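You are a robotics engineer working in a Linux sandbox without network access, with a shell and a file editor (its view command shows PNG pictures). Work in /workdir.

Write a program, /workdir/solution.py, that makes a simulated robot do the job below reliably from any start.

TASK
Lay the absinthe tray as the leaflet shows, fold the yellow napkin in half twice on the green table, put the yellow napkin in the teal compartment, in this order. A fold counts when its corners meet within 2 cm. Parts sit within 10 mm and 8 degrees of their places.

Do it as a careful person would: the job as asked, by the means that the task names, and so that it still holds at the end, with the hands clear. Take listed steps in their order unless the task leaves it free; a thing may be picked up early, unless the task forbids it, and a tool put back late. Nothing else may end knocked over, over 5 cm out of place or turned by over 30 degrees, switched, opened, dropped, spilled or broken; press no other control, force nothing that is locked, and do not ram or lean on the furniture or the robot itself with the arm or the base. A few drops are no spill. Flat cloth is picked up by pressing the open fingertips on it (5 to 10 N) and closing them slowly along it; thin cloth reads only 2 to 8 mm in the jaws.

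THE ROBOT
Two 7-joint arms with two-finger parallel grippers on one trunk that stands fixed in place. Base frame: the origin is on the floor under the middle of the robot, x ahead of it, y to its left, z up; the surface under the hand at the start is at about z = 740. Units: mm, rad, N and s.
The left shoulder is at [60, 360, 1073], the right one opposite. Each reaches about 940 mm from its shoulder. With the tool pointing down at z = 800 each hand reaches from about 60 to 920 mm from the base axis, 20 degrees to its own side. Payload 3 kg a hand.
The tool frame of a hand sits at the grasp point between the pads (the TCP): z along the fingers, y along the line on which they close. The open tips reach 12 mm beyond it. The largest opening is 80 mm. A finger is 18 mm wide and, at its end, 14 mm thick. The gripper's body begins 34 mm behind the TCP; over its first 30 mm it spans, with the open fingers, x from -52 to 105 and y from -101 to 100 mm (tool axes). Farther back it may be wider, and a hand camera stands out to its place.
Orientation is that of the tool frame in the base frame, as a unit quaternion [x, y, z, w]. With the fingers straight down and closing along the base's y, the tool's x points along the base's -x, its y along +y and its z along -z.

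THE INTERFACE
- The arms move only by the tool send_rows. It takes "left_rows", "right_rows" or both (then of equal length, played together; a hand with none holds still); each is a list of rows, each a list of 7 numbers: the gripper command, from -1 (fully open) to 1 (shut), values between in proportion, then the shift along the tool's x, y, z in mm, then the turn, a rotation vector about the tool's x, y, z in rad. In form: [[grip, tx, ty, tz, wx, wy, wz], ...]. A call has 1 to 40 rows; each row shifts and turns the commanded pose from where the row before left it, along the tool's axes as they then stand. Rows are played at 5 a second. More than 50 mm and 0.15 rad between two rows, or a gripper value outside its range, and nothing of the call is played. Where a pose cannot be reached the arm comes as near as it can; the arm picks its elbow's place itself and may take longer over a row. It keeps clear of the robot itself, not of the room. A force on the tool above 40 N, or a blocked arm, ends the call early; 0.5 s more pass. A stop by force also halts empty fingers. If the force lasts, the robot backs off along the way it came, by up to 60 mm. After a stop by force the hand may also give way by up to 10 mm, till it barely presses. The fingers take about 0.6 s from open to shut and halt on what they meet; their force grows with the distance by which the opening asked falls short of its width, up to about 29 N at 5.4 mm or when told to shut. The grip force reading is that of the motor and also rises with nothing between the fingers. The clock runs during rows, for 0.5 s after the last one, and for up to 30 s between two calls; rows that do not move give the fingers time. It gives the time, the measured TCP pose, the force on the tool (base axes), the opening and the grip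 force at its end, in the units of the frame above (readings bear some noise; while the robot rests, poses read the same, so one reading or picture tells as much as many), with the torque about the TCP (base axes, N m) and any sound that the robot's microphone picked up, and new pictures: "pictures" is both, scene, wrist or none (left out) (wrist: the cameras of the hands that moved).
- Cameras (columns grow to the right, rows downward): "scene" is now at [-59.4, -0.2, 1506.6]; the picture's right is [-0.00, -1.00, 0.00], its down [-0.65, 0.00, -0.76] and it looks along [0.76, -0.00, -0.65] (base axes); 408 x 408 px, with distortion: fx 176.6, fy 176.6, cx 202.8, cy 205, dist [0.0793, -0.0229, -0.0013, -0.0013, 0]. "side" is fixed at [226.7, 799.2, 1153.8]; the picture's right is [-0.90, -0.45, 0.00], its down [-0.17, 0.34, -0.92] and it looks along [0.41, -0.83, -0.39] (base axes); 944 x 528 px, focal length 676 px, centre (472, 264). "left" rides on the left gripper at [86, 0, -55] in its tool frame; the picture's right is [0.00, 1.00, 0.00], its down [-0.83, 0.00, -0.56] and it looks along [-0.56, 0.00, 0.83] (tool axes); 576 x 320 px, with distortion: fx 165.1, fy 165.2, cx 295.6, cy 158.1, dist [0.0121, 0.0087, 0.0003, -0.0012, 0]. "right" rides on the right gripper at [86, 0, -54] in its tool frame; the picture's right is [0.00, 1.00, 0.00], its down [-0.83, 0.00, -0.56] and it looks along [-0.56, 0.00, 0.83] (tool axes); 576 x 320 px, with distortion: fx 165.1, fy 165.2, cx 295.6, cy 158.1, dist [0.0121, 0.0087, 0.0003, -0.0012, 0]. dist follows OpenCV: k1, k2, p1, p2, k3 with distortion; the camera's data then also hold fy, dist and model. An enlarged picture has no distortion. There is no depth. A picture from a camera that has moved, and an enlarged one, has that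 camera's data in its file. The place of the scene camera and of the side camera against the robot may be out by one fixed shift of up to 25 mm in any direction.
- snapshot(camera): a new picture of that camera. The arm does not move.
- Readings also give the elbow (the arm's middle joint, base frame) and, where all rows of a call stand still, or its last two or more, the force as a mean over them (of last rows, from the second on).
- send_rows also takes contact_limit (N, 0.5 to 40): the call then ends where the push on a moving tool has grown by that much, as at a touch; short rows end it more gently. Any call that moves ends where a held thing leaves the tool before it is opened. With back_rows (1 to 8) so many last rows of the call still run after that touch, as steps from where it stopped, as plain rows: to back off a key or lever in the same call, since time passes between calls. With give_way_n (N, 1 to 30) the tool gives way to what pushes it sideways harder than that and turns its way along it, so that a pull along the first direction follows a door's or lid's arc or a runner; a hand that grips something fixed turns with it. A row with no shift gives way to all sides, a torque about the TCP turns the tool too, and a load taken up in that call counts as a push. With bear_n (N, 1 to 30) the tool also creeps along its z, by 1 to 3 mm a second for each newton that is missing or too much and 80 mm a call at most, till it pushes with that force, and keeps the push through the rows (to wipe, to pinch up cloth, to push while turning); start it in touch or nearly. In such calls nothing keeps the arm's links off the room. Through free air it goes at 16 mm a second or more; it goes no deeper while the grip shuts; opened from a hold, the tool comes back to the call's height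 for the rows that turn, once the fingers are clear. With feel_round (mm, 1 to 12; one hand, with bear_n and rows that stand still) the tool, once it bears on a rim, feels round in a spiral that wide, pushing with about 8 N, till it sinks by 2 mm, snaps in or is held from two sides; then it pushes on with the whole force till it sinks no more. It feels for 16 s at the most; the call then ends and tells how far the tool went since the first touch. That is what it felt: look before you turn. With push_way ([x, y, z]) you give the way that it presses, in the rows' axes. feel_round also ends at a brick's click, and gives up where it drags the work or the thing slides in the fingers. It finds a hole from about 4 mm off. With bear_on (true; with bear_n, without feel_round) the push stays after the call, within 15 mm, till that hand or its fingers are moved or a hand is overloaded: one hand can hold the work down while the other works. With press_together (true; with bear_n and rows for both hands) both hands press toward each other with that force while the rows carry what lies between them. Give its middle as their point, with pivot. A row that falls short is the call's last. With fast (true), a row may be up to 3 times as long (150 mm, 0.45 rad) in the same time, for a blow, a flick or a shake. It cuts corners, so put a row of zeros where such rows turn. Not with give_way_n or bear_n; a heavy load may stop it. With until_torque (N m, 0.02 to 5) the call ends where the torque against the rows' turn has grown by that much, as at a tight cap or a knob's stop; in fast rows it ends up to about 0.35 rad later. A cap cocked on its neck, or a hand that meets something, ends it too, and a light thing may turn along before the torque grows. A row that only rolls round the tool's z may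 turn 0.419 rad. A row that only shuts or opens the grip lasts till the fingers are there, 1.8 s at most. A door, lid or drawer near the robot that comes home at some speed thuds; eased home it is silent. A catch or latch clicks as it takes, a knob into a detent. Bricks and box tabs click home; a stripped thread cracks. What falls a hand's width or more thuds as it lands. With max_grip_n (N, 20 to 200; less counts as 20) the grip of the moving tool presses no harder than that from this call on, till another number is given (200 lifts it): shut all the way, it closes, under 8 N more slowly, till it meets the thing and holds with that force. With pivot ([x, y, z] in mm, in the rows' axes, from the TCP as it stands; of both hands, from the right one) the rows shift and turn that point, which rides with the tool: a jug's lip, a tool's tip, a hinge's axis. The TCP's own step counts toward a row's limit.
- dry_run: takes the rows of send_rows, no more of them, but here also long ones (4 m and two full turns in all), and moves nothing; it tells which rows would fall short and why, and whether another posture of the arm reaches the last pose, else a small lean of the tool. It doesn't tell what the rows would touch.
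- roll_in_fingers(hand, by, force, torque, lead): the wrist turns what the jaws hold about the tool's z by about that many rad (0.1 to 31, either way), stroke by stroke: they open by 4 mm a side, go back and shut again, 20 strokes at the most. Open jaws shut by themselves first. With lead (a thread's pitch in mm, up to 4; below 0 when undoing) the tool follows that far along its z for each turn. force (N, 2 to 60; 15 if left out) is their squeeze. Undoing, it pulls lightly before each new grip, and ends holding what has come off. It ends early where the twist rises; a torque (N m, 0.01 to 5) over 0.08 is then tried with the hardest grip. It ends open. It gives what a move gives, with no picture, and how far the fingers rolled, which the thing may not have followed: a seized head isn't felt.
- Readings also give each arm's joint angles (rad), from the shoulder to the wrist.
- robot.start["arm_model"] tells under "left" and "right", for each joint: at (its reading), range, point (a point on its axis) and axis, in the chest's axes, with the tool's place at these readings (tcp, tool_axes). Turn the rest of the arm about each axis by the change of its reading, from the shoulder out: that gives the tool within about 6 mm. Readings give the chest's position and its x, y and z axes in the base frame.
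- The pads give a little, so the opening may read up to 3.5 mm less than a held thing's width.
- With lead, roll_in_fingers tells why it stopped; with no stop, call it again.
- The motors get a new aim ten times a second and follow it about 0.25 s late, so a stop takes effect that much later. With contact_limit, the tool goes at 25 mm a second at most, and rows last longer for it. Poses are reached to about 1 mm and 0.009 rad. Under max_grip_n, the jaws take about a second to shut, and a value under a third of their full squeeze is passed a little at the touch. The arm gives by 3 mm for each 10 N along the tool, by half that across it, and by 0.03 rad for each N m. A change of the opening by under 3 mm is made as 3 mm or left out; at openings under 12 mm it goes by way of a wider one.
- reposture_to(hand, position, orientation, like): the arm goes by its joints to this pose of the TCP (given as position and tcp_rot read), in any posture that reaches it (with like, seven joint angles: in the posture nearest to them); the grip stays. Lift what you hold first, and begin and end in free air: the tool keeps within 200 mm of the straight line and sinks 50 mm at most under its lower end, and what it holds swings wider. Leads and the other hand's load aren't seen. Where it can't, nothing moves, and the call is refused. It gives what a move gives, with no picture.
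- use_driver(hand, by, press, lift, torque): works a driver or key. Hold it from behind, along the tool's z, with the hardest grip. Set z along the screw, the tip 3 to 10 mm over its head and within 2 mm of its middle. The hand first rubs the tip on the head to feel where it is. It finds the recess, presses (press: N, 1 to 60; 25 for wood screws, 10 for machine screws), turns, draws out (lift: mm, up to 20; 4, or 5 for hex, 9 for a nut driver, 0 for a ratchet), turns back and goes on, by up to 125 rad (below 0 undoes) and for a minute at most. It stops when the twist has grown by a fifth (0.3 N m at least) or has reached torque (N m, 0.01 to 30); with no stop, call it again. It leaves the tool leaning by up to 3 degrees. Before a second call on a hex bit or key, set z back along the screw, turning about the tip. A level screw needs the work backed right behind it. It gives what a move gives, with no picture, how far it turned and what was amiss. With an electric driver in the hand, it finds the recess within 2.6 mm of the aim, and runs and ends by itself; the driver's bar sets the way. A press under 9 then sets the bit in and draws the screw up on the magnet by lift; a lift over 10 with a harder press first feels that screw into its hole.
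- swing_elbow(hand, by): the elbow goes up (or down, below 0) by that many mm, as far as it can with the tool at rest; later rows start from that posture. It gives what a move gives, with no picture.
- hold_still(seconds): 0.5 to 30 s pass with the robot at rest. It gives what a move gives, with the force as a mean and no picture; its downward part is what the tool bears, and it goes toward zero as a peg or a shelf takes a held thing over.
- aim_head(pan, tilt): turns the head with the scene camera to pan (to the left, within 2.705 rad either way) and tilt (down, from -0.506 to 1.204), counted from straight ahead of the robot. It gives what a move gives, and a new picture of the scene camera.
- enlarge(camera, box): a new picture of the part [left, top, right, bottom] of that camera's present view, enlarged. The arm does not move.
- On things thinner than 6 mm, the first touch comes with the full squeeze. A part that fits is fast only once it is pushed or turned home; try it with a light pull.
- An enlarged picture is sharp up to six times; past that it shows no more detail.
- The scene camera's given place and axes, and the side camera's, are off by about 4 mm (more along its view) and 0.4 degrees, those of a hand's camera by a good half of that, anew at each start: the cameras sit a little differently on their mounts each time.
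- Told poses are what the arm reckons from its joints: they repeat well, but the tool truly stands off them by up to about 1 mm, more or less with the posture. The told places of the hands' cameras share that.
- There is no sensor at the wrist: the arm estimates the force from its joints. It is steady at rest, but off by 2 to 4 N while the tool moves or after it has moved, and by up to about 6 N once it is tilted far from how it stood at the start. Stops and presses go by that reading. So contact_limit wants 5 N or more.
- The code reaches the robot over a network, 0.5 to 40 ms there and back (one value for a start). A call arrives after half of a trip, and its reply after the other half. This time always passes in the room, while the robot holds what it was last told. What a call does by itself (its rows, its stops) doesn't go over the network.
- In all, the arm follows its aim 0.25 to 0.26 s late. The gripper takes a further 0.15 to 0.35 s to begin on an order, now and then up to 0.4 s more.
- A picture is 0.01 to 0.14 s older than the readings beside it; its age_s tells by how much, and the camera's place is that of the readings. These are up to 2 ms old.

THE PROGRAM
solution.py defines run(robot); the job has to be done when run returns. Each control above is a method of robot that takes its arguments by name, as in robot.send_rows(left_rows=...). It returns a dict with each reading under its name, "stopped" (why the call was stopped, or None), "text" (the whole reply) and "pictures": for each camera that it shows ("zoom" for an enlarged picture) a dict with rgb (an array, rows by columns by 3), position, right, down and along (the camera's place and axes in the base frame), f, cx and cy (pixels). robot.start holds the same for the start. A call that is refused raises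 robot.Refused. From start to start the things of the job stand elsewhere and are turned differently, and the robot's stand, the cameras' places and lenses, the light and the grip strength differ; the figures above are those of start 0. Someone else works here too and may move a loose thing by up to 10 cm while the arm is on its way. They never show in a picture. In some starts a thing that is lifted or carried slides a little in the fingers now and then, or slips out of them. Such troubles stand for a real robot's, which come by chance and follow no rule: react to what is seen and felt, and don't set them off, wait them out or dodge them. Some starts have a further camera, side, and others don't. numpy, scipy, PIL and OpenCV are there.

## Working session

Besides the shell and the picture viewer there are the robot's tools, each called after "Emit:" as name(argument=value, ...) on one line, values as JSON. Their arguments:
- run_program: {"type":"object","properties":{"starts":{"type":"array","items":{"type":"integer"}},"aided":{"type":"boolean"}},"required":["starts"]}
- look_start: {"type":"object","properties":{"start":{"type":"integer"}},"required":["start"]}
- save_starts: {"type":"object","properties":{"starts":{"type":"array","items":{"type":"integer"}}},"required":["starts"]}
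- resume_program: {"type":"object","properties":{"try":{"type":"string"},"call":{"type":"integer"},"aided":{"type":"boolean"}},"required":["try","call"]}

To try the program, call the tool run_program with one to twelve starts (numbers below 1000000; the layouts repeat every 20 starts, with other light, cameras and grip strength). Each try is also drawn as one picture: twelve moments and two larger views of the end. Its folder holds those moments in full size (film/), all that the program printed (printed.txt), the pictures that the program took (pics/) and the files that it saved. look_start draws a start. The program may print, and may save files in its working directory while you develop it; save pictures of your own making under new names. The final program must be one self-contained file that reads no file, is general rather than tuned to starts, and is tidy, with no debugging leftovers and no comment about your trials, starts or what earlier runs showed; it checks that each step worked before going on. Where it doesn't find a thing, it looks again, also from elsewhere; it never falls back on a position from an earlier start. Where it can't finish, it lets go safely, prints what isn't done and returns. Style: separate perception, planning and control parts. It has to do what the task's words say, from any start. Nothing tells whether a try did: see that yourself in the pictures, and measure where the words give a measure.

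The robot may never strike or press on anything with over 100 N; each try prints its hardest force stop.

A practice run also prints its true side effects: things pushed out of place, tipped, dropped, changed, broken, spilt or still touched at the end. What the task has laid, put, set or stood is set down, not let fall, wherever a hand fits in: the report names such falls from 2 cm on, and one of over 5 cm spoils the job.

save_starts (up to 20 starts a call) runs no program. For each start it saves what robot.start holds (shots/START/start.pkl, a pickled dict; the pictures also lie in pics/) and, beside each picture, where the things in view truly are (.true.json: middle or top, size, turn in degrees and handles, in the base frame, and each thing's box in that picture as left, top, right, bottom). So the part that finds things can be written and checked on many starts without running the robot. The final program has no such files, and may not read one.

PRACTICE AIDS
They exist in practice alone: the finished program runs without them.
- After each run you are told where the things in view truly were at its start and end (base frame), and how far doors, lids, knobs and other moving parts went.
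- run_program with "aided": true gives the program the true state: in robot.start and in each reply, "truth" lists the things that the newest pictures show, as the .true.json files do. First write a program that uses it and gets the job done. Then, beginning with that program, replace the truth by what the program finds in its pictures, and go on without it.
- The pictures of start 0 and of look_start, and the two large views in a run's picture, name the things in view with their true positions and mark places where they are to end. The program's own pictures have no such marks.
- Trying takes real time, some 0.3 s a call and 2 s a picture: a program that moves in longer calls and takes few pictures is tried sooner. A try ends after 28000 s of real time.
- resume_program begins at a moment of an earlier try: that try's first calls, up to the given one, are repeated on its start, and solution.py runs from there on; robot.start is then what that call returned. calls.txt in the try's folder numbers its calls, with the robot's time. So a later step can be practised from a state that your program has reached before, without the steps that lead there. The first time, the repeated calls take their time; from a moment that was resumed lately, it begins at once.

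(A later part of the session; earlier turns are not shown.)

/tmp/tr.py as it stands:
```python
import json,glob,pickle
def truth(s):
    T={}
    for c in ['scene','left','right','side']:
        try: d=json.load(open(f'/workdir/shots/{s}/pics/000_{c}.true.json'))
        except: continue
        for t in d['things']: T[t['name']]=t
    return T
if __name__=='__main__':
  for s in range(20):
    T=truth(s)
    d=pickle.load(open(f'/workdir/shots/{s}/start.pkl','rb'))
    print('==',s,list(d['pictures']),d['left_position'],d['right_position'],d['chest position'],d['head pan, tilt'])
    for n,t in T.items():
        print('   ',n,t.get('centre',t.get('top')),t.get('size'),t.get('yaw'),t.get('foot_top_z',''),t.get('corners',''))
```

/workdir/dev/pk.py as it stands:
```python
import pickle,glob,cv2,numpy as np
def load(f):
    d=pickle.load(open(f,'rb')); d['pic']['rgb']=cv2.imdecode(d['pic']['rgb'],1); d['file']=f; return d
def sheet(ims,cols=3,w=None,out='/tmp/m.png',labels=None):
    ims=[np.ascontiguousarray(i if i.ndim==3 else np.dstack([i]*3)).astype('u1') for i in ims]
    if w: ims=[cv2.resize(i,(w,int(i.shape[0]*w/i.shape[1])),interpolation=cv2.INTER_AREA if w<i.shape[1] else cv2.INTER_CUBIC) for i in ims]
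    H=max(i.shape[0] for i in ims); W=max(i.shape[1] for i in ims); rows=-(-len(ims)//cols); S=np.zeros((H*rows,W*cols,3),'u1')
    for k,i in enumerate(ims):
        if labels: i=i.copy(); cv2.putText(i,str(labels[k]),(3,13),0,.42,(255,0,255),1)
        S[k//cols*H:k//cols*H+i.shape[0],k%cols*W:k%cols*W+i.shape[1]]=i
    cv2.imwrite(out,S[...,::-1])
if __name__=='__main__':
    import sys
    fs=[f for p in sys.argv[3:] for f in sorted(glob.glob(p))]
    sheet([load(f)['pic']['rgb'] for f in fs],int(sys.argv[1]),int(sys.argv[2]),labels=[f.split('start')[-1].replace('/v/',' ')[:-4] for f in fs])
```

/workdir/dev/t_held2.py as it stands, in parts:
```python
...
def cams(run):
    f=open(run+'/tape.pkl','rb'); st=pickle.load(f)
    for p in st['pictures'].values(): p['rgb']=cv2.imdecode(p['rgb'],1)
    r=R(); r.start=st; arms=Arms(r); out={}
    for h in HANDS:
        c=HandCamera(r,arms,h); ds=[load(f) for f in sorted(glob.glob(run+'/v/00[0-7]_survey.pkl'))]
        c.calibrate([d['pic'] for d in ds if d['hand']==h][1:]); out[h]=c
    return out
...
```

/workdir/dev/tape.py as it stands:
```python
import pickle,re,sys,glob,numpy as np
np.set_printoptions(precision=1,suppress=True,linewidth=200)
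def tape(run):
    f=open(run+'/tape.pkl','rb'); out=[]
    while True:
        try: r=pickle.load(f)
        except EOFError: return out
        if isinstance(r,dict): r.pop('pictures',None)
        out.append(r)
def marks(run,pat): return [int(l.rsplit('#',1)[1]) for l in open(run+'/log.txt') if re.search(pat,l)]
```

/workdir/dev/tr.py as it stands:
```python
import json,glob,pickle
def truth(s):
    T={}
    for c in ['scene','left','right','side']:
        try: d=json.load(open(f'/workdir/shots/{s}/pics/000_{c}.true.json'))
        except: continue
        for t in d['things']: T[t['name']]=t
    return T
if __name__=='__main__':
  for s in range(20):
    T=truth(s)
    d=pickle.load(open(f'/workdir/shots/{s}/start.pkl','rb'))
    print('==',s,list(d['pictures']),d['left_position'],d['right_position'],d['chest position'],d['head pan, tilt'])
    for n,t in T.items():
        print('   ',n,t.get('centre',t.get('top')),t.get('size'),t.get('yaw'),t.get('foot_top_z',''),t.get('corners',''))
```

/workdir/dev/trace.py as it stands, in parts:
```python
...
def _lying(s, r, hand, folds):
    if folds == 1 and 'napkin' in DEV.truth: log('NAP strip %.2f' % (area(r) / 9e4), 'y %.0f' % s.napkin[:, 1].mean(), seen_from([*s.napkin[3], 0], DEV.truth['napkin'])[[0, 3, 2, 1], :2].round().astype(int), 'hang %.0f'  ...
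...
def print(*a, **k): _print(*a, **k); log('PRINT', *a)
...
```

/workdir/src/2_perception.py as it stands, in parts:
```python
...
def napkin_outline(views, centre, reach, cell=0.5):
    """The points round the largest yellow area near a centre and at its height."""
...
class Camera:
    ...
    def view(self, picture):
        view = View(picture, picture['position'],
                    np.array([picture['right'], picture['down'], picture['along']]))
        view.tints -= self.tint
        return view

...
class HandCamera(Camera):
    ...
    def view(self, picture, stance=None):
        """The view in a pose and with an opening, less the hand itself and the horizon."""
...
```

```bash
cd /workdir; cat dev/trace.py dev/z11.py; cat dev/fake.py | head -150; cat dev/fk.sh
```

```text
# ---- dev tracing
import pickle, os, time, traceback
KEYS = dict(carafe='carafe', saucer='saucer', glass='glass', spoon='slotted spoon', cube='cube', rest='rest', tray='tray', leaflet='leaflet', table='table', napkin='napkin')
def log(*a):
    open('log.txt', 'a').write(' '.join(np.array2string(x, precision=1, suppress_small=True, separator=',').replace(' ', '').replace('\n', '') if isinstance(x, np.ndarray) else '%.2f' % x if isinstance(x, float) else str(x) for x in a) + ' #%d\n' % getattr(DEV, 'calls', 0))
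def true_frames(truth):
    out = {}
    for t in truth or []:
        for k, e in KEYS.items():
            if not t['name'].endswith(e): continue
            if k == 'napkin': out[k] = np.array(t['own_corners']); out['napkin_c'] = np.array(t['centre']); continue
            if k == 'table': out[k] = np.array([t['top'][0] - 350, t['top'][1], 740, 0.]); continue
            yaw = t['yaw'] * DEG + dict(spoon=math.pi, rest=math.pi / 2, leaflet=math.pi / 2).get(k, 0)
            f = np.array([*t['centre'][:2], t['foot_top_z'][0], wrap(yaw)])
            if k == 'leaflet': f = placed(f, (-96.5, 0, 0, 0))
            out[k] = f
    return out
class DEV: truth = {}; n = 0; w = None; tag = ''; raw = []
def variant(tag):
    for i in range(999):
        try: os.mkdir('/tmp/var_%s_%d' % (tag, i)); return i
        except FileExistsError: pass
def hook(cls, name, before=None, after=None):
    f = getattr(cls, name)
    def g(self, *a, **k):
        if before: before(self, *a, **k)
        t = time.process_time(); r = f(self, *a, **k); DEV.cpu = time.process_time() - t
        if after: after(self, r, *a, **k)
        return r
    setattr(cls, name, g)
def _shoot(self, box):
    r = self.robot.enlarge(camera=self.name, box=list(map(float, box))); z = dict(r['pictures']['zoom']); DEV.raw = r.get('truth') or []; DEV.truth.update(true_frames(DEV.raw))
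    os.makedirs('v', exist_ok=True); z['rgb'] = cv2.imencode('.png', z['rgb'])[1]; hand = self.name in HANDS
    pickle.dump(dict(pic=z, hand=self.name, tag=DEV.tag, truth=dict(DEV.truth), seen=list(true_frames(DEV.raw)), raw=DEV.raw, pose=self.stance()[0] if hand else None, opening=self.stance()[1] if hand else None, scene={k: v.copy() for k, v in DEV.w.scene.items()}), open('v/%03d_%s.pkl' % (DEV.n, DEV.tag), 'wb')); DEV.n += 1
    return r['pictures']['zoom']
Camera.shoot = _shoot
def err(name, f):
    if name not in DEV.truth: return f
    d = f - DEV.truth[name]; d[3] = wrap(d[3], 2 * math.pi / SYMMETRY.get(name, 2 if name == 'rest' else 1)) / DEG * (SYMMETRY.get(name) != 24)
    return d * [1, name != 'table', 1, 1]
def nap(tag, *more):
    if 'napkin' not in DEV.truth: return log('NAP', tag, *more)
    C = DEV.truth['napkin']; L = seen_from([*C.mean(0), bearing(DEV.truth['napkin_c'] - C.mean(0)) + 45 * DEG], C)
    log('NAP', tag, 'S %.1f' % max(np.linalg.norm(a - b) for a in C for b in C), L[[0, 3, 2, 1], :2].round().astype(int), *more)
_locate = locate
def locate(name, *a):
    DEV.m = _locate(name, *a); return DEV.m
def settag(t): return lambda s, *a, **k: setattr(DEV, 'tag', t + ('_' + a[1] if t in ('find', 'hover') else ''))
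for n_, t_ in dict(glance='survey', look_at='find', has_moved='hover', slide='slide', lying='lying', napkin_sides='side', corner='corner', measure_edge='edge', nearest_tip='tips', napkin_in_tray='end').items(): hook(Eyes, n_, settag(t_))
hook(Worker, '__init__', after=lambda s, r, *a: setattr(DEV, 'w', s))
hook(Eyes, 'confirm', after=lambda s, r, name, views, frame, reach, *a, **k: log('  see' if r else '  MISS', name, len(views), reach, 'fit', DEV.m.fit, 'err', err(name, DEV.m.frame), 'moved %.0f' % distance(frame, DEV.m.frame)))
hook(Eyes, 'recognise', after=lambda s, r, name, views: log('  rec' if r else '  NOTFOUND', name, 'fit', DEV.m.fit, 'err', err(name, s.scene.get(name, DEV.m.frame)), 'cpu', DEV.cpu))
hook(Eyes, 'has_moved', after=lambda s, r, hand, name: log('  HASMOVED' if r else '  stays', name, 'best', DEV.m.fit, err(name, DEV.m.frame), 'open', DEV.w.arms.opening(hand)))
hook(Eyes, 'slide', after=lambda s, r, hand, name, f: log('  slide', r, 'true', seen_from(f, DEV.truth[name][:3]) if name in DEV.truth else ''))
hook(TrayLayer, 'pick', after=lambda s, r, m: log('  picked', m.name, s.arms.opening(m.hand), s.arms.squeeze(m.hand)))
hook(Eyes, 'napkin_sides', after=lambda s, r: log('NAP sides err', (r - DEV.truth.get('napkin', 0))[:, :2]))
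def _lying(s, r, hand, folds):
    if folds == 1 and 'napkin' in DEV.truth: log('NAP strip %.2f' % (area(r) / 9e4), 'y %.0f' % s.napkin[:, 1].mean(), seen_from([*s.napkin[3], 0], DEV.truth['napkin'])[[0, 3, 2, 1], :2].round().astype(int), 'hang %.0f' % (DEV.truth['table'][0] - DEV.truth['napkin'][:, 0].min()))
hook(Eyes, 'lying', after=_lying)
hook(Eyes, 'measure_edge', after=lambda s, r, *a: log('NAP edge err', err('table', s.scene['table'])[0] if 'table' in DEV.truth else ''))
hook(Eyes, 'nearest_tip', after=lambda s, r, p: 'napkin' in DEV.truth and log('NAP push hand', DEV.w.arms.pose('left')[:2], 'true x-F %.0f' % (DEV.truth['napkin'][:, 0].min() - s.scene['table'][0]), 'heading %.0f' % (bearing(DEV.truth['napkin_c'] - DEV.truth['napkin'].mean(0)) / DEG), 'seen', r[:2], 'expected', p[:2]))
hook(Eyes, 'folded_napkin', after=lambda s, r, *a: nap('folded', 'way %.0f' % (bearing(r[1] - r[0]) / DEG), 'B', seen_from(DEV.B, DEV.truth['napkin'])[[0, 3, 2, 1], :2].round().astype(int) if 'napkin' in DEV.truth and abs(bearing(r[1] - r[0])) > 1 else ''))
hook(Eyes, 'corner', after=lambda s, r, h, p, way: way == math.pi and nap('over', 'hang %.0f' % (s.scene['table'][0] - r[0]), 'y %.0f' % r[1]))
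hook(Eyes, 'napkin_in_tray', after=lambda s, r, *a: nap('end', r, 'centre', (seen_from(DEV.truth['tray'], DEV.truth['napkin_c']) - COMPARTMENT) if 'napkin' in DEV.truth else '', 't', DEV.w.arms.reading['time_s']))
hook(NapkinFolder, 'check_pinches', before=lambda s, *a: log('NAP pinch', s.arms.opening('left'), s.arms.opening('right')))
hook(NapkinFolder, 'clamp', after=lambda s, r, *a: log('NAP clamp', r, *[s.arms.opening(h) for h in a[0]], 'lean %.0f' % (s.arms.pose('right')[5] / DEG), 'F', np.array(s.arms.reading['right_contact_force'])))
hook(Planner, 'next_transfer', after=lambda s, m, name, n: log('PLAN', name, m.hand, 'cost %.1f' % m.cost, 'spot', m.spot, 'yaw %.0f pitch %.0f rel roll %.0f spin %.0f' % (wrap(m.grasp[3] + s.scene[name][3]) / DEG, m.grasp[4] / DEG, m.release[5] / DEG, m.spin / DEG), 'cpu %.1f' % DEV.cpu))
def _played(self, r, paths, **kw):
    for h, p in paths.items():
        e = self.pose(h)[:3] - p[-1][:3]
        if (r or np.linalg.norm(e) > 4) and 'bear_n' not in kw: log('  STOP', h, str(r)[:70], e, self.pose(h), self.angles(h), [t[:150] for t in self.reading['text'].split('\n') if 'short' in t])
hook(Arms, 'play', after=_played)
hook(Arms, 'reposture', after=lambda s, r, hand, pose, like: r or log('  REFUSED reposture', hand, pose))
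def _inspected(s, r, n, hand):
    T = DEV.truth
    e = seen_from(T['tray'], T[n]) - [*PLACES[n], 0] if n in T else np.zeros(4); e[3] = wrap(e[3], 2 * math.pi / SYMMETRY[n]) / DEG * (SYMMETRY[n] < 24)
    log('LAID' if r else 'OFF', n, 'misfit', float(s.planner.misfit(n)), 'true', e, 't', s.arms.reading['time_s'])
hook(TrayLayer, 'inspect', after=_inspected)
hook(ClothPlanner, 'first_laying', after=lambda s, r, *a: log('LANE F', s.scene['table'][0], r[-1][:2], 'later %.1f' % s.later_cost(r[-1][1] + 57), 'cpu %.1f' % DEV.cpu))
_print = print
def print(*a, **k): _print(*a, **k); log('PRINT', *a)
hook(Arms, 'press', before=lambda s, hand, force, touch: log('NAP press', hand, force))
hook(Eyes, 'strip_end', before=settag('B'), after=lambda s, r, e: log('NAP B', seen_from(e, r)[:2], '%.1f' % ((r[3] - e[3]) / DEG), seen_from(r, DEV.truth['napkin'])[[0, 3], :2].round().astype(int) if 'napkin' in DEV.truth else '') or setattr(DEV, 'B', r))
hook(TrayLayer, 'measure_tray', before=lambda s: setattr(DEV, 'tag', 'rings'))
def hang(tag, s):
    DEV.tag = 'hang'; s.eyes.head.look(s.arms.pose('right')[:3] - UP * 80, 300); p = s.arms.pose('right')
    if 'napkin_c' in DEV.truth: log('NAP', tag, 'centre in hand', seen_from(p[:4], DEV.truth['napkin_c']), 'corners', seen_from(p[:4], DEV.truth['napkin'].mean(0)), 'lean', p[4:] / DEG)
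def _wait(s, r, hands, rows, **k):
    if DEV.calls and list(hands) == ['right'] and s.opening('right') < 12 and 'cube' in DEV.w.laid + DEV.skip: hang('hanging', DEV.w); hang('hanging', DEV.w)
DEV.skip = []
hook(Arms, 'wait', after=_wait)
def _clamped(s, r, *a):
    if r and 'napkin' in DEV.truth: log('NAP diagonal %.1f' % (bearing(DEV.truth['napkin_c'] - DEV.truth['napkin'].mean(0)) / DEG), 'off %.1f' % (DEV.truth['napkin'].mean(0)[1] - s.arms.pose('right')[1]))
hook(NapkinFolder, 'take_corners', after=_clamped)
def _laid(s, r, *a):
    if 'napkin' not in DEV.truth: return
    f = placed(DEV.truth['tray'], (*COMPARTMENT, 0)); c = seen_from(f, DEV.truth['napkin'].mean(0)); f[3] += round((bearing(c) - 45 * DEG) / (90 * DEG)) * 90 * DEG + 45 * DEG
    log('NAP lies centre', seen_from(f, DEV.truth['napkin_c']), 'corners', seen_from(f, DEV.truth['napkin'].mean(0)), 'way %.0f' % (wrap(f[3]) / DEG))
hook(Eyes, 'napkin_in_tray', after=_laid)
REPLAY = None
class Tape:
    """Records replies; with REPLAY = (folder, n) the first n calls are answered from that folder's tape."""
    def __init__(s, robot):
        s.robot, s.Refused, s.out, s.n = robot, robot.Refused, open('tape.pkl', 'wb'), 0
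        s.src = REPLAY and open(REPLAY[0] + '/tape.pkl', 'rb'); s.start = s.keep(s.read() if REPLAY else robot.start)
    def read(s):
        r = pickle.load(s.src)
        if isinstance(r, dict):
            for p in r.get('pictures', {}).values(): p['rgb'] = cv2.imdecode(p['rgb'], 1)
        return r
    def keep(s, r):
        c = r if isinstance(r, str) else {**r, 'pictures': {k: {**p, 'rgb': cv2.imencode('.png', p['rgb'])[1]} for k, p in (r.get('pictures') or {}).items()}}
        pickle.dump(c, s.out); s.out.flush(); return r
    def __getattr__(s, name):
        def call(**kw):
            s.n += 1; DEV.calls = s.n
            if REPLAY and s.n <= REPLAY[1]: r = s.read()
            else:
                try: r = getattr(s.robot, name)(**kw)
                except s.Refused as e: r = str(e)
            if isinstance(s.keep(r), str): raise s.Refused(r)
            return r
        return call
DEV.calls = 0
_run = run
def run(robot):
    try:
        if 'setup' in globals(): setup()
        _run(robot if os.path.isdir('/tmp/fake') and os.getcwd().startswith('/tmp/fake') else Tape(robot))
    except Exception: log(traceback.format_exc()); print('EXC')

def setup():
    def state(tag):
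        DEV.tag = tag; DEV.w.eyes.head.look(placed(DEV.w.scene['tray'], COMPARTMENT), 400)
        nap(tag, 'z', DEV.truth['napkin'][[0, 3, 2, 1], 2] - 746, 'centre', seen_from(DEV.truth['tray'], DEV.truth['napkin_c']) - COMPARTMENT)
    def touch(s, kind):
        arms = s.arms; C = DEV.truth['napkin']; way = bearing(C.mean(0) - DEV.truth['napkin_c']); tip = C[np.argmax(C @ heading(way))]
        frame = np.array([*tip[:2], 746, way]); at = placed(frame, (-20 if kind == 'pat' else -50, 0, 0, 0))
        opts = s.worker.planner.best_spins('right', at, pose_at((0, 0, 18)), spins(12), 4, ('tray',))
        if not opts: return log('NAP no', kind)
        pose = wound('right', placed(spun(at, opts[0][1]), pose_at((0, 0, 18))))
        s.worker.travel('right', shifted(pose, UP * 45), 4)
        arms.move({'right': [shifted(pose, UP * 2)]}, step=12)
        if kind == 'pat': arms.wait(['right'], 7, bear_n=5)
        else: arms.move({'right': [pose, shifted(pose, 52 * heading(way))]}, step=6)
        log('NAP', kind, 'z', arms.pose('right')[2], 'cost', opts[0][0])
        arms.nudge({'right': UP * 60}, step=12)
        s.worker.look_from_above('right', placed(s.scene['tray'], COMPARTMENT), 0, 320); state('after_' + kind)
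    f = NapkinFolder.stow
    def stow(s):
        if not f(s): return False
        state('before')
        for kind in [('pat', 'stroke'), ('stroke', 'pat')][variant('z11') % 2]: touch(s, kind)
        return True
    NapkinFolder.stow = stow
"""kinematic rehearsal of the whole program with a joint-level arm model"""
import sys,os,pickle,time; sys.path[:0]=['/workdir','/workdir/dev']; os.makedirs('/tmp/fake',exist_ok=True); os.chdir('/tmp/fake')
from solution import *
import solution
from tr import truth
np.set_printoptions(precision=2,suppress=True,linewidth=200)
class Chain:
    def __init__(s,m): s.at=np.array(m['at']); s.P=np.array(m['point'])+[0,0,1073]; s.A=np.array([unit(a) for a in m['axis']]); s.tcp=np.array(m['tcp'])+[0,0,1073]; s.R=np.array(m['tool_axes']).T; s.range=np.array(m['range'])
    def fk(s,q):
        R=np.eye(3); t=np.zeros(3); P=[];A=[]
        for p,a,Ri in zip(s.P,s.A,Rotation.from_rotvec(s.A*(q-s.at)[:,None]).as_matrix()):
            P.append(R@p+t); A.append(R@a); t=t+R@(p-Ri@p); R=R@Ri
        x=R@s.tcp+t; P=np.array(P); A=np.array(A); s.pts=P
        return x,R@s.R,np.vstack([np.cross(A,x-P).T/1000,A.T])
    def step(s,q,X,RR,n=3):
        for i in range(n):
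            x,R,J=s.fk(q); e=np.r_[(X-x)/1000,Rotation.from_matrix(RR@R.T).as_rotvec()]
            d=J.T@np.linalg.solve(J@J.T+1e-4*np.eye(6),e); d*=min(1,.25/max(1e-9,np.abs(d).max())); q=np.clip(q+d,*s.range.T)
        return q
class Refused(Exception): pass
class Fake:
    Refused=Refused
    def __init__(s,k):
        s.start=pickle.load(open(f'/workdir/shots/{k}/start.pkl','rb')); s.T=list(truth(k).values()); s.start['truth']=s.T; s.r=dict(s.start,left_finger_force=25,right_finger_force=25); s.calls=0; s.rows=0; s.rep=0; s.thick=3
        s.C={h:Chain(s.start['arm_model'][h]) for h in HANDS}; s.hist=[]; s.tag=''; s.short=0
    def put(s,h,q):
        x,R,_=s.C[h].fk(q); s.r[h+'_joint angles']=q; s.r[h+'_position']=x; s.r[h+'_tcp_rot']=Rotation.from_matrix(R).as_quat(); s.r[h+'_elbow']=s.C[h].pts[3]; s.hist.append((s.tag,h,q.copy(),x,s.C[h].pts[3].copy()))
    def send_rows(s,**kw):
        s.calls+=1; s.r['text']=''; s.r['stopped']=None
        for h in HANDS:
            X=np.array(s.r[h+'_position']); R=Rotation.from_quat(s.r[h+'_tcp_rot']); q=np.array(s.r[h+'_joint angles'])
            for row in kw.get(h+'_rows',[]):
                assert np.linalg.norm(row[1:4])<=50 and np.linalg.norm(row[4:])<=.15,row
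                for k in range(2):
                    q=s.C[h].step(q,X+R.apply(row[1:4])*(k+1)/2,(R*Rotation.from_rotvec(np.array(row[4:])*(k+1)/2)).as_matrix(),2+k)
                X=X+R.apply(row[1:4]); R=R*Rotation.from_rotvec(row[4:]); s.put(h,q); s.r[h+'_opening']=max(s.thick,40*(1-row[0])); s.rows+=1
                if np.linalg.norm(X-s.r[h+'_position'])>6: s.r['text']='fall short'; s.short+=1; print('   SHORT',s.tag,h,q,X); break
        return dict(s.r)
    def dry_run(s,**kw):
        for h in HANDS:
            X=np.array(s.r[h+'_position']); R=Rotation.from_quat(s.r[h+'_tcp_rot']); q=np.array(s.r[h+'_joint angles'])
            for row in kw.get(h+'_rows',[]):
                for k in range(8): q=s.C[h].step(q,X+R.apply(row[1:4])*(k+1)/8,(R*Rotation.from_rotvec(np.array(row[4:])*(k+1)/8)).as_matrix(),3)
                X=X+R.apply(row[1:4]); R=R*Rotation.from_rotvec(row[4:])
                if np.linalg.norm(X-s.C[h].fk(q)[0])>2: return dict(text='fall short')
        return dict(text='')
    def reposture_to(s,hand,position,orientation,like):
        s.rep+=1; d=np.abs(np.array(like)-s.r[hand+'_joint angles']).max()
        q0=np.array(s.r[hand+'_joint angles']); q1=s.C[hand].step(np.array(like),np.array(position),Rotation.from_quat(orientation).as_matrix(),10); s.dev=max(getattr(s,'dev',0),np.linalg.norm(s.C[hand].fk((q0+q1)/2)[0]-position))
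        if d>1.5: print('   big reposture',s.tag,hand,np.array(s.r[hand+'_joint angles']),np.array(position))
        s.put(hand,s.C[hand].step(np.array(like),np.array(position),Rotation.from_quat(orientation).as_matrix(),30)); return dict(s.r)
class FakeEyes:
    def __init__(s,robot,arms):
        s.robot=robot; s.scene=true_frames(robot.T); s.napkin=s.scene.pop('napkin'); s.scene.pop('napkin_c'); s.arms=arms
        s.scene.setdefault('leaflet',np.array([s.scene['table'][0]+420,0,740,0.])); s.scene.setdefault('rest',placed(s.scene['spoon'],(-19,0,-18,math.pi/2)))
    def confirm(s,n,*a,**k):
        if n in GRIPS: s.robot.thick=9.1 if n=='spoon' else sum(GRIPS[n][2:4])/2; s.robot.tag=n
        return True
    def lying(s,h,folds):
        s.robot.thick=3; s.robot.tag='fold%d'%(folds+1)
        if folds: F=s.scene['table'][0]; s.napkin=lattice((F-25,F+278),s.napkin.mean(0)[1]+np.array([72,-72]),(741,))[[0,1,3,2]]; log('lane y',s.napkin.mean(0)[1])
    def napkin_sides(s): return s.napkin
    def corner(s,h,P,way): return P
    def strip_end(s,e): return e
    def nearest_tip(s,P): return P
    def folded_napkin(s,h,way): s.robot.tag='stow' if way>2 else 'turn'; P=s.napkin.mean(0); return P+105*heading(way),P-105*heading(way)
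    def napkin_in_tray(s,h): return True
    def slide(s,*a): return 0
    def __getattr__(s,n): return lambda *a,**k: None
solution.Eyes=FakeEyes
_p=Worker.persist
def persist(self,step,tries): _p(self,step,min(tries,14))
Worker.persist=persist
if __name__=='__main__':
  for k in (map(int,sys.argv[1:]) if sys.argv[1:] else range(20)):
    r=Fake(k); t=time.time(); solution._run(r); out={}
    for tag,h,q,x,e in r.hist:
        m=np.minimum(q-r.C[h].range[:,0],r.C[h].range[:,1]-q); m[3]+=.2; j=m.argmin()
        if m[j]<out.get(tag,(9,))[0]: out[tag]=(m[j],h[0]+str(j+1))
    print(k,'calls',r.calls,'rows',r.rows,'rep',r.rep,'dev %.0f'%getattr(r,'dev',0),' '.join('%s:%.2f(%s)'%(t_[:8].replace(' ','_'),*v) for t_,v in out.items() if v[0]<.4),'j1/3/5 max',np.abs([h[2][[0,2,4]] for h in r.hist]).max(0),'%.0fs'%(time.time()-t),flush=True)
    pickle.dump(r.hist,open(f'h{k}.pkl','wb'))
rm -f /tmp/fake/log.txt; export OMP_NUM_THREADS=1; cd /workdir; bash dev/b.sh dev/trace.py; (python3 dev/fake.py 0 1 2 3 4 5 6 7 8 9 > /tmp/a.txt 2>&1 & python3 dev/fake.py 10 11 12 13 14 15 16 17 18 19 >/tmp/b.txt 2>&1; wait); cat /tmp/a.txt /tmp/b.txt | awk '/SHORT/{n++; if(n>2) next} !/SHORT|looking/{n=0} !/looking/{print}' | cut -c1-220
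grep PLAN /tmp/fake/log.txt | awk '{print $(NF-1)}' | sort -n | tail -8 | xargs;  grep clamp /tmp/fake/log.txt | awk '{print $6}' | xargs; grep PLAN /tmp/fake/log.txt | awk '$5>6{print $2,$5}' | xargs
```

```bash
cd /workdir; cp -r src old/src_086; cat dev/t_held2.py | head -40; cat dev/ed.py; ls runs/086_*/v | head -70; cat dev/drift.py
```

```text
import sys,glob; sys.path[:0]=['/workdir/dev','/workdir']
from pk import *
from tape import tape
import solution as S, numpy as np, pickle
from solution import *
class R: pass
def cams(run):
    f=open(run+'/tape.pkl','rb'); st=pickle.load(f)
    for p in st['pictures'].values(): p['rgb']=cv2.imdecode(p['rgb'],1)
    r=R(); r.start=st; arms=Arms(r); out={}
    for h in HANDS:
        c=HandCamera(r,arms,h); ds=[load(f) for f in sorted(glob.glob(run+'/v/00[0-7]_survey.pkl'))]
        c.calibrate([d['pic'] for d in ds if d['hand']==h][1:]); out[h]=c
    return out
if __name__=='__main__':
  ims=[]
  for run in sorted(glob.glob('runs/08[14]_*')):
    fs=sorted(glob.glob(run+'/v/*hover_glass.pkl'))
    if not fs: continue
    C=cams(run)
    for f in fs[:2]:
        d=load(f); v=C[d['hand']].view(d['pic'],(d['pose'],d['opening'])); T=d['truth']['spoon']; P=d['pose']
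        raw=[t for t in d['raw'] if t['name'].endswith('slotted spoon')]
        yaw=np.pi if abs(wrap(P[3]-T[3]))>1.5 else 0
        held=pinch_pose((-40,0,2),7.5,yaw,P[4]); G=np.array([*P[:3]-placed((0,0,0,P[3]-yaw),held[:3]),P[3]-yaw])
        m=locate('spoon',[v],G,(20,20),.15)
        print(run[5:],'yaw %.0f pitch %.0f open %.1f'%(yaw/DEG,P[4]/DEG,d['opening']),'true',seen_from(G,T)*[1,1,1,57.3],'tilt',raw and raw[0].get('tilt'),'seen',seen_from(G,m.frame)*[1,1,1,57.3],'fit %.2f'%m.fit)
        ims.append(d['pic']['rgb'])
  sheet(ims,5,380)
import re
def sub(f,a,b,n=1):
    s=open('src/'+f).read(); assert s.count(a)>=1,(f,a); assert n!=1 or s.count(a)==1,(f,a,s.count(a)); open('src/'+f,'w').write(s.replace(a,b))
runs/086_start802/v:
000_survey.pkl
001_survey.pkl
002_survey.pkl
003_survey.pkl
004_survey.pkl
005_survey.pkl
006_survey.pkl
007_survey.pkl
008_rings.pkl
009_find_carafe.pkl
010_find_carafe.pkl
011_survey.pkl
012_survey.pkl
013_survey.pkl
014_survey.pkl
015_survey.pkl
016_survey.pkl
017_survey.pkl
018_survey.pkl
019_find_carafe.pkl
020_survey.pkl
021_survey.pkl
022_survey.pkl
023_survey.pkl
024_survey.pkl
025_survey.pkl
026_survey.pkl
027_survey.pkl
028_find_carafe.pkl
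029_find_carafe.pkl
030_hover_tray.pkl
031_find_carafe.pkl
032_find_saucer.pkl
033_find_saucer.pkl
034_survey.pkl
035_survey.pkl
036_survey.pkl
037_survey.pkl
038_survey.pkl
039_survey.pkl
040_survey.pkl
041_survey.pkl
042_find_saucer.pkl
043_find_saucer.pkl
044_hover_tray.pkl
045_find_saucer.pkl
046_find_glass.pkl
047_find_glass.pkl
048_hover_saucer.pkl
049_find_glass.pkl
050_find_spoon.pkl
051_find_spoon.pkl
052_hover_glass.pkl
053_slide.pkl
054_find_spoon.pkl
055_find_cube.pkl
056_find_cube.pkl
057_hover_spoon.pkl
058_find_cube.pkl
059_edge.pkl
060_lying.pkl
061_side.pkl
062_side.pkl
063_lying.pkl
064_corner.pkl
065_corner.pkl
066_corner.pkl
067_corner.pkl
068_lying.pkl
import sys,glob; sys.path[:0]=['/workdir/dev','/workdir']
from tape import *
import pickle
for run in sorted(glob.glob(sys.argv[1])):
    T=tape(run); laid=marks(run,'LAID cube')
    if not laid: continue
    last={}; print('==',run,laid)
    for i,r in enumerate(T):
        if not isinstance(r,dict): continue
        for t in r.get('truth') or []:
            n=t['name'].split()[-1]
            if n in('cube','spoon','glass','carafe','saucer','tray'):
                c=np.array(t['centre'])
                if i>laid[0]-3 and n in last and np.linalg.norm(c-last[n][1])>1.5: print('  ',n,last[n][0],'->',i,c-last[n][1])
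                last[n]=(i,c)
```

```bash
cd /workdir; cat > dev/t_rect.py <<'E'
from t_held2 import *
np.set_printoptions(precision=0,suppress=True,linewidth=200)
for run in sorted(glob.glob('runs/08[3456]_*')):
    fs=sorted(glob.glob(run+'/v/*_lying.pkl'))
    if not fs or not glob.glob(run+'/v/007_survey.pkl'): continue
    C=cams(run); out=[]
    for f in fs:
        d=load(f); v=C[d['hand']].view(d['pic'],(d['pose'],d['opening'])); T=d['truth']
        c=np.array([*T['napkin_c'][:2],742.]); o=napkin_outline([v],c,280)
        if o is None: continue
        K=T['napkin']; S=max(np.linalg.norm(a-b) for a in K for b in K)
        s=sorted(cv2.minAreaRect(o[:,:2].astype('f4'))[1]); out.append('%.0fx%.0f'%tuple(s)+('(S%.0f)'%S if S<100 else ''))
    print(run[5:],*out)
E
python3 dev/t_rect.py
```

```text
083_start761 308x314 154x311 157x161(S13) 156x159(S13) 156x163(S13) 155x156(S25) 154x159(S25) 146x159(S23) 146x162(S22)
083_start764 308x314 153x313 156x158(S12) 157x157(S12) 158x166(S12) 151x155(S17) 152x160(S16) 147x157(S20) 149x155(S20) 149x156(S19) 149x156(S19) 150x155(S19) 149x156(S19) 149x156(S19) 149x156(S19)
083_start765 305x313 152x311 155x160(S13) 156x158(S14) 155x161(S14) 153x154(S15) 155x160(S15) 152x156(S26) 148x163(S25) 148x163(S25) 149x162(S25) 149x163(S24) 149x163(S24) 149x162(S25) 149x163(S24) 149x163(S24) 149x163(S24) 149x163(S24) 149x163(S24) 149x163(S25)
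083_start779 307x314 152x314 155x158(S12) 155x156(S12) 135x173(S12) 153x157(S12) 154x156(S11) 154x156(S12) 154x156(S13) 154x156(S14) 154x157(S13) 153x157(S14) 154x157(S15) 153x157(S14) 154x157(S14) 154x157(S15) 154x157(S15) 154x157(S15) 154x157(S15) 154x157(S16) 154x157(S15)
084_start780 307x314 155x311 155x160(S12) 156x159(S12) 157x157(S13) 161x161(S12)
084_start781 308x314 154x313 156x163(S11) 157x161(S11) 155x163(S12)
084_start787 307x314 307x314 153x312 157x157(S11) 156x157(S11) 156x164(S11)
084_start789 308x314 307x314 153x312 156x160(S11) 156x159(S11) 156x165(S11)
084_start791 305x313 155x312 158x160(S13) 156x161(S14) 156x165(S13)
084_start794 306x313 152x314 157x160(S13) 157x160(S13) 158x159(S13) 155x158(S11) 155x159(S12) 154x159(S12)
084_start796 307x313 153x310 154x160(S20) 154x159(S21) 152x161(S21)
084_start798 306x310 155x310 156x157(S14) 156x157(S14) 156x164(S15)
084_start799 306x313 307x313 154x311 158x159(S11) 156x160(S11) 155x164(S12)
086_start802 308x314 155x310 159x159(S11) 157x162(S11) 155x163(S11)
086_start803 303x310 155x312 156x158(S12) 156x157(S12) 156x164(S12)
086_start804 307x314 153x310 157x159(S12) 156x160(S12) 156x164(S12)
086_start805 307x313 153x310 157x158(S13) 154x159(S13) 154x160(S13)
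086_start808 307x312 154x312 156x160(S14) 157x162(S15) 156x162(S14)
086_start810 307x314 154x312 159x160(S17) 156x160(S17) 154x160(S17)
086_start812 307x314 153x311 158x159(S22) 157x159(S22) 156x163(S21)
086_start813 308x314 154x311 158x162(S11) 155x163(S12) 156x163(S11)
086_start814 307x314 153x313 159x160(S11) 158x161(S11) 164x167(S12)
086_start816 307x314 153x311 156x160(S14) 153x161(S14) 152x162(S13)
086_start817 303x311 307x312 154x311 158x159(S10) 157x159(S10) 155x161(S11)
```

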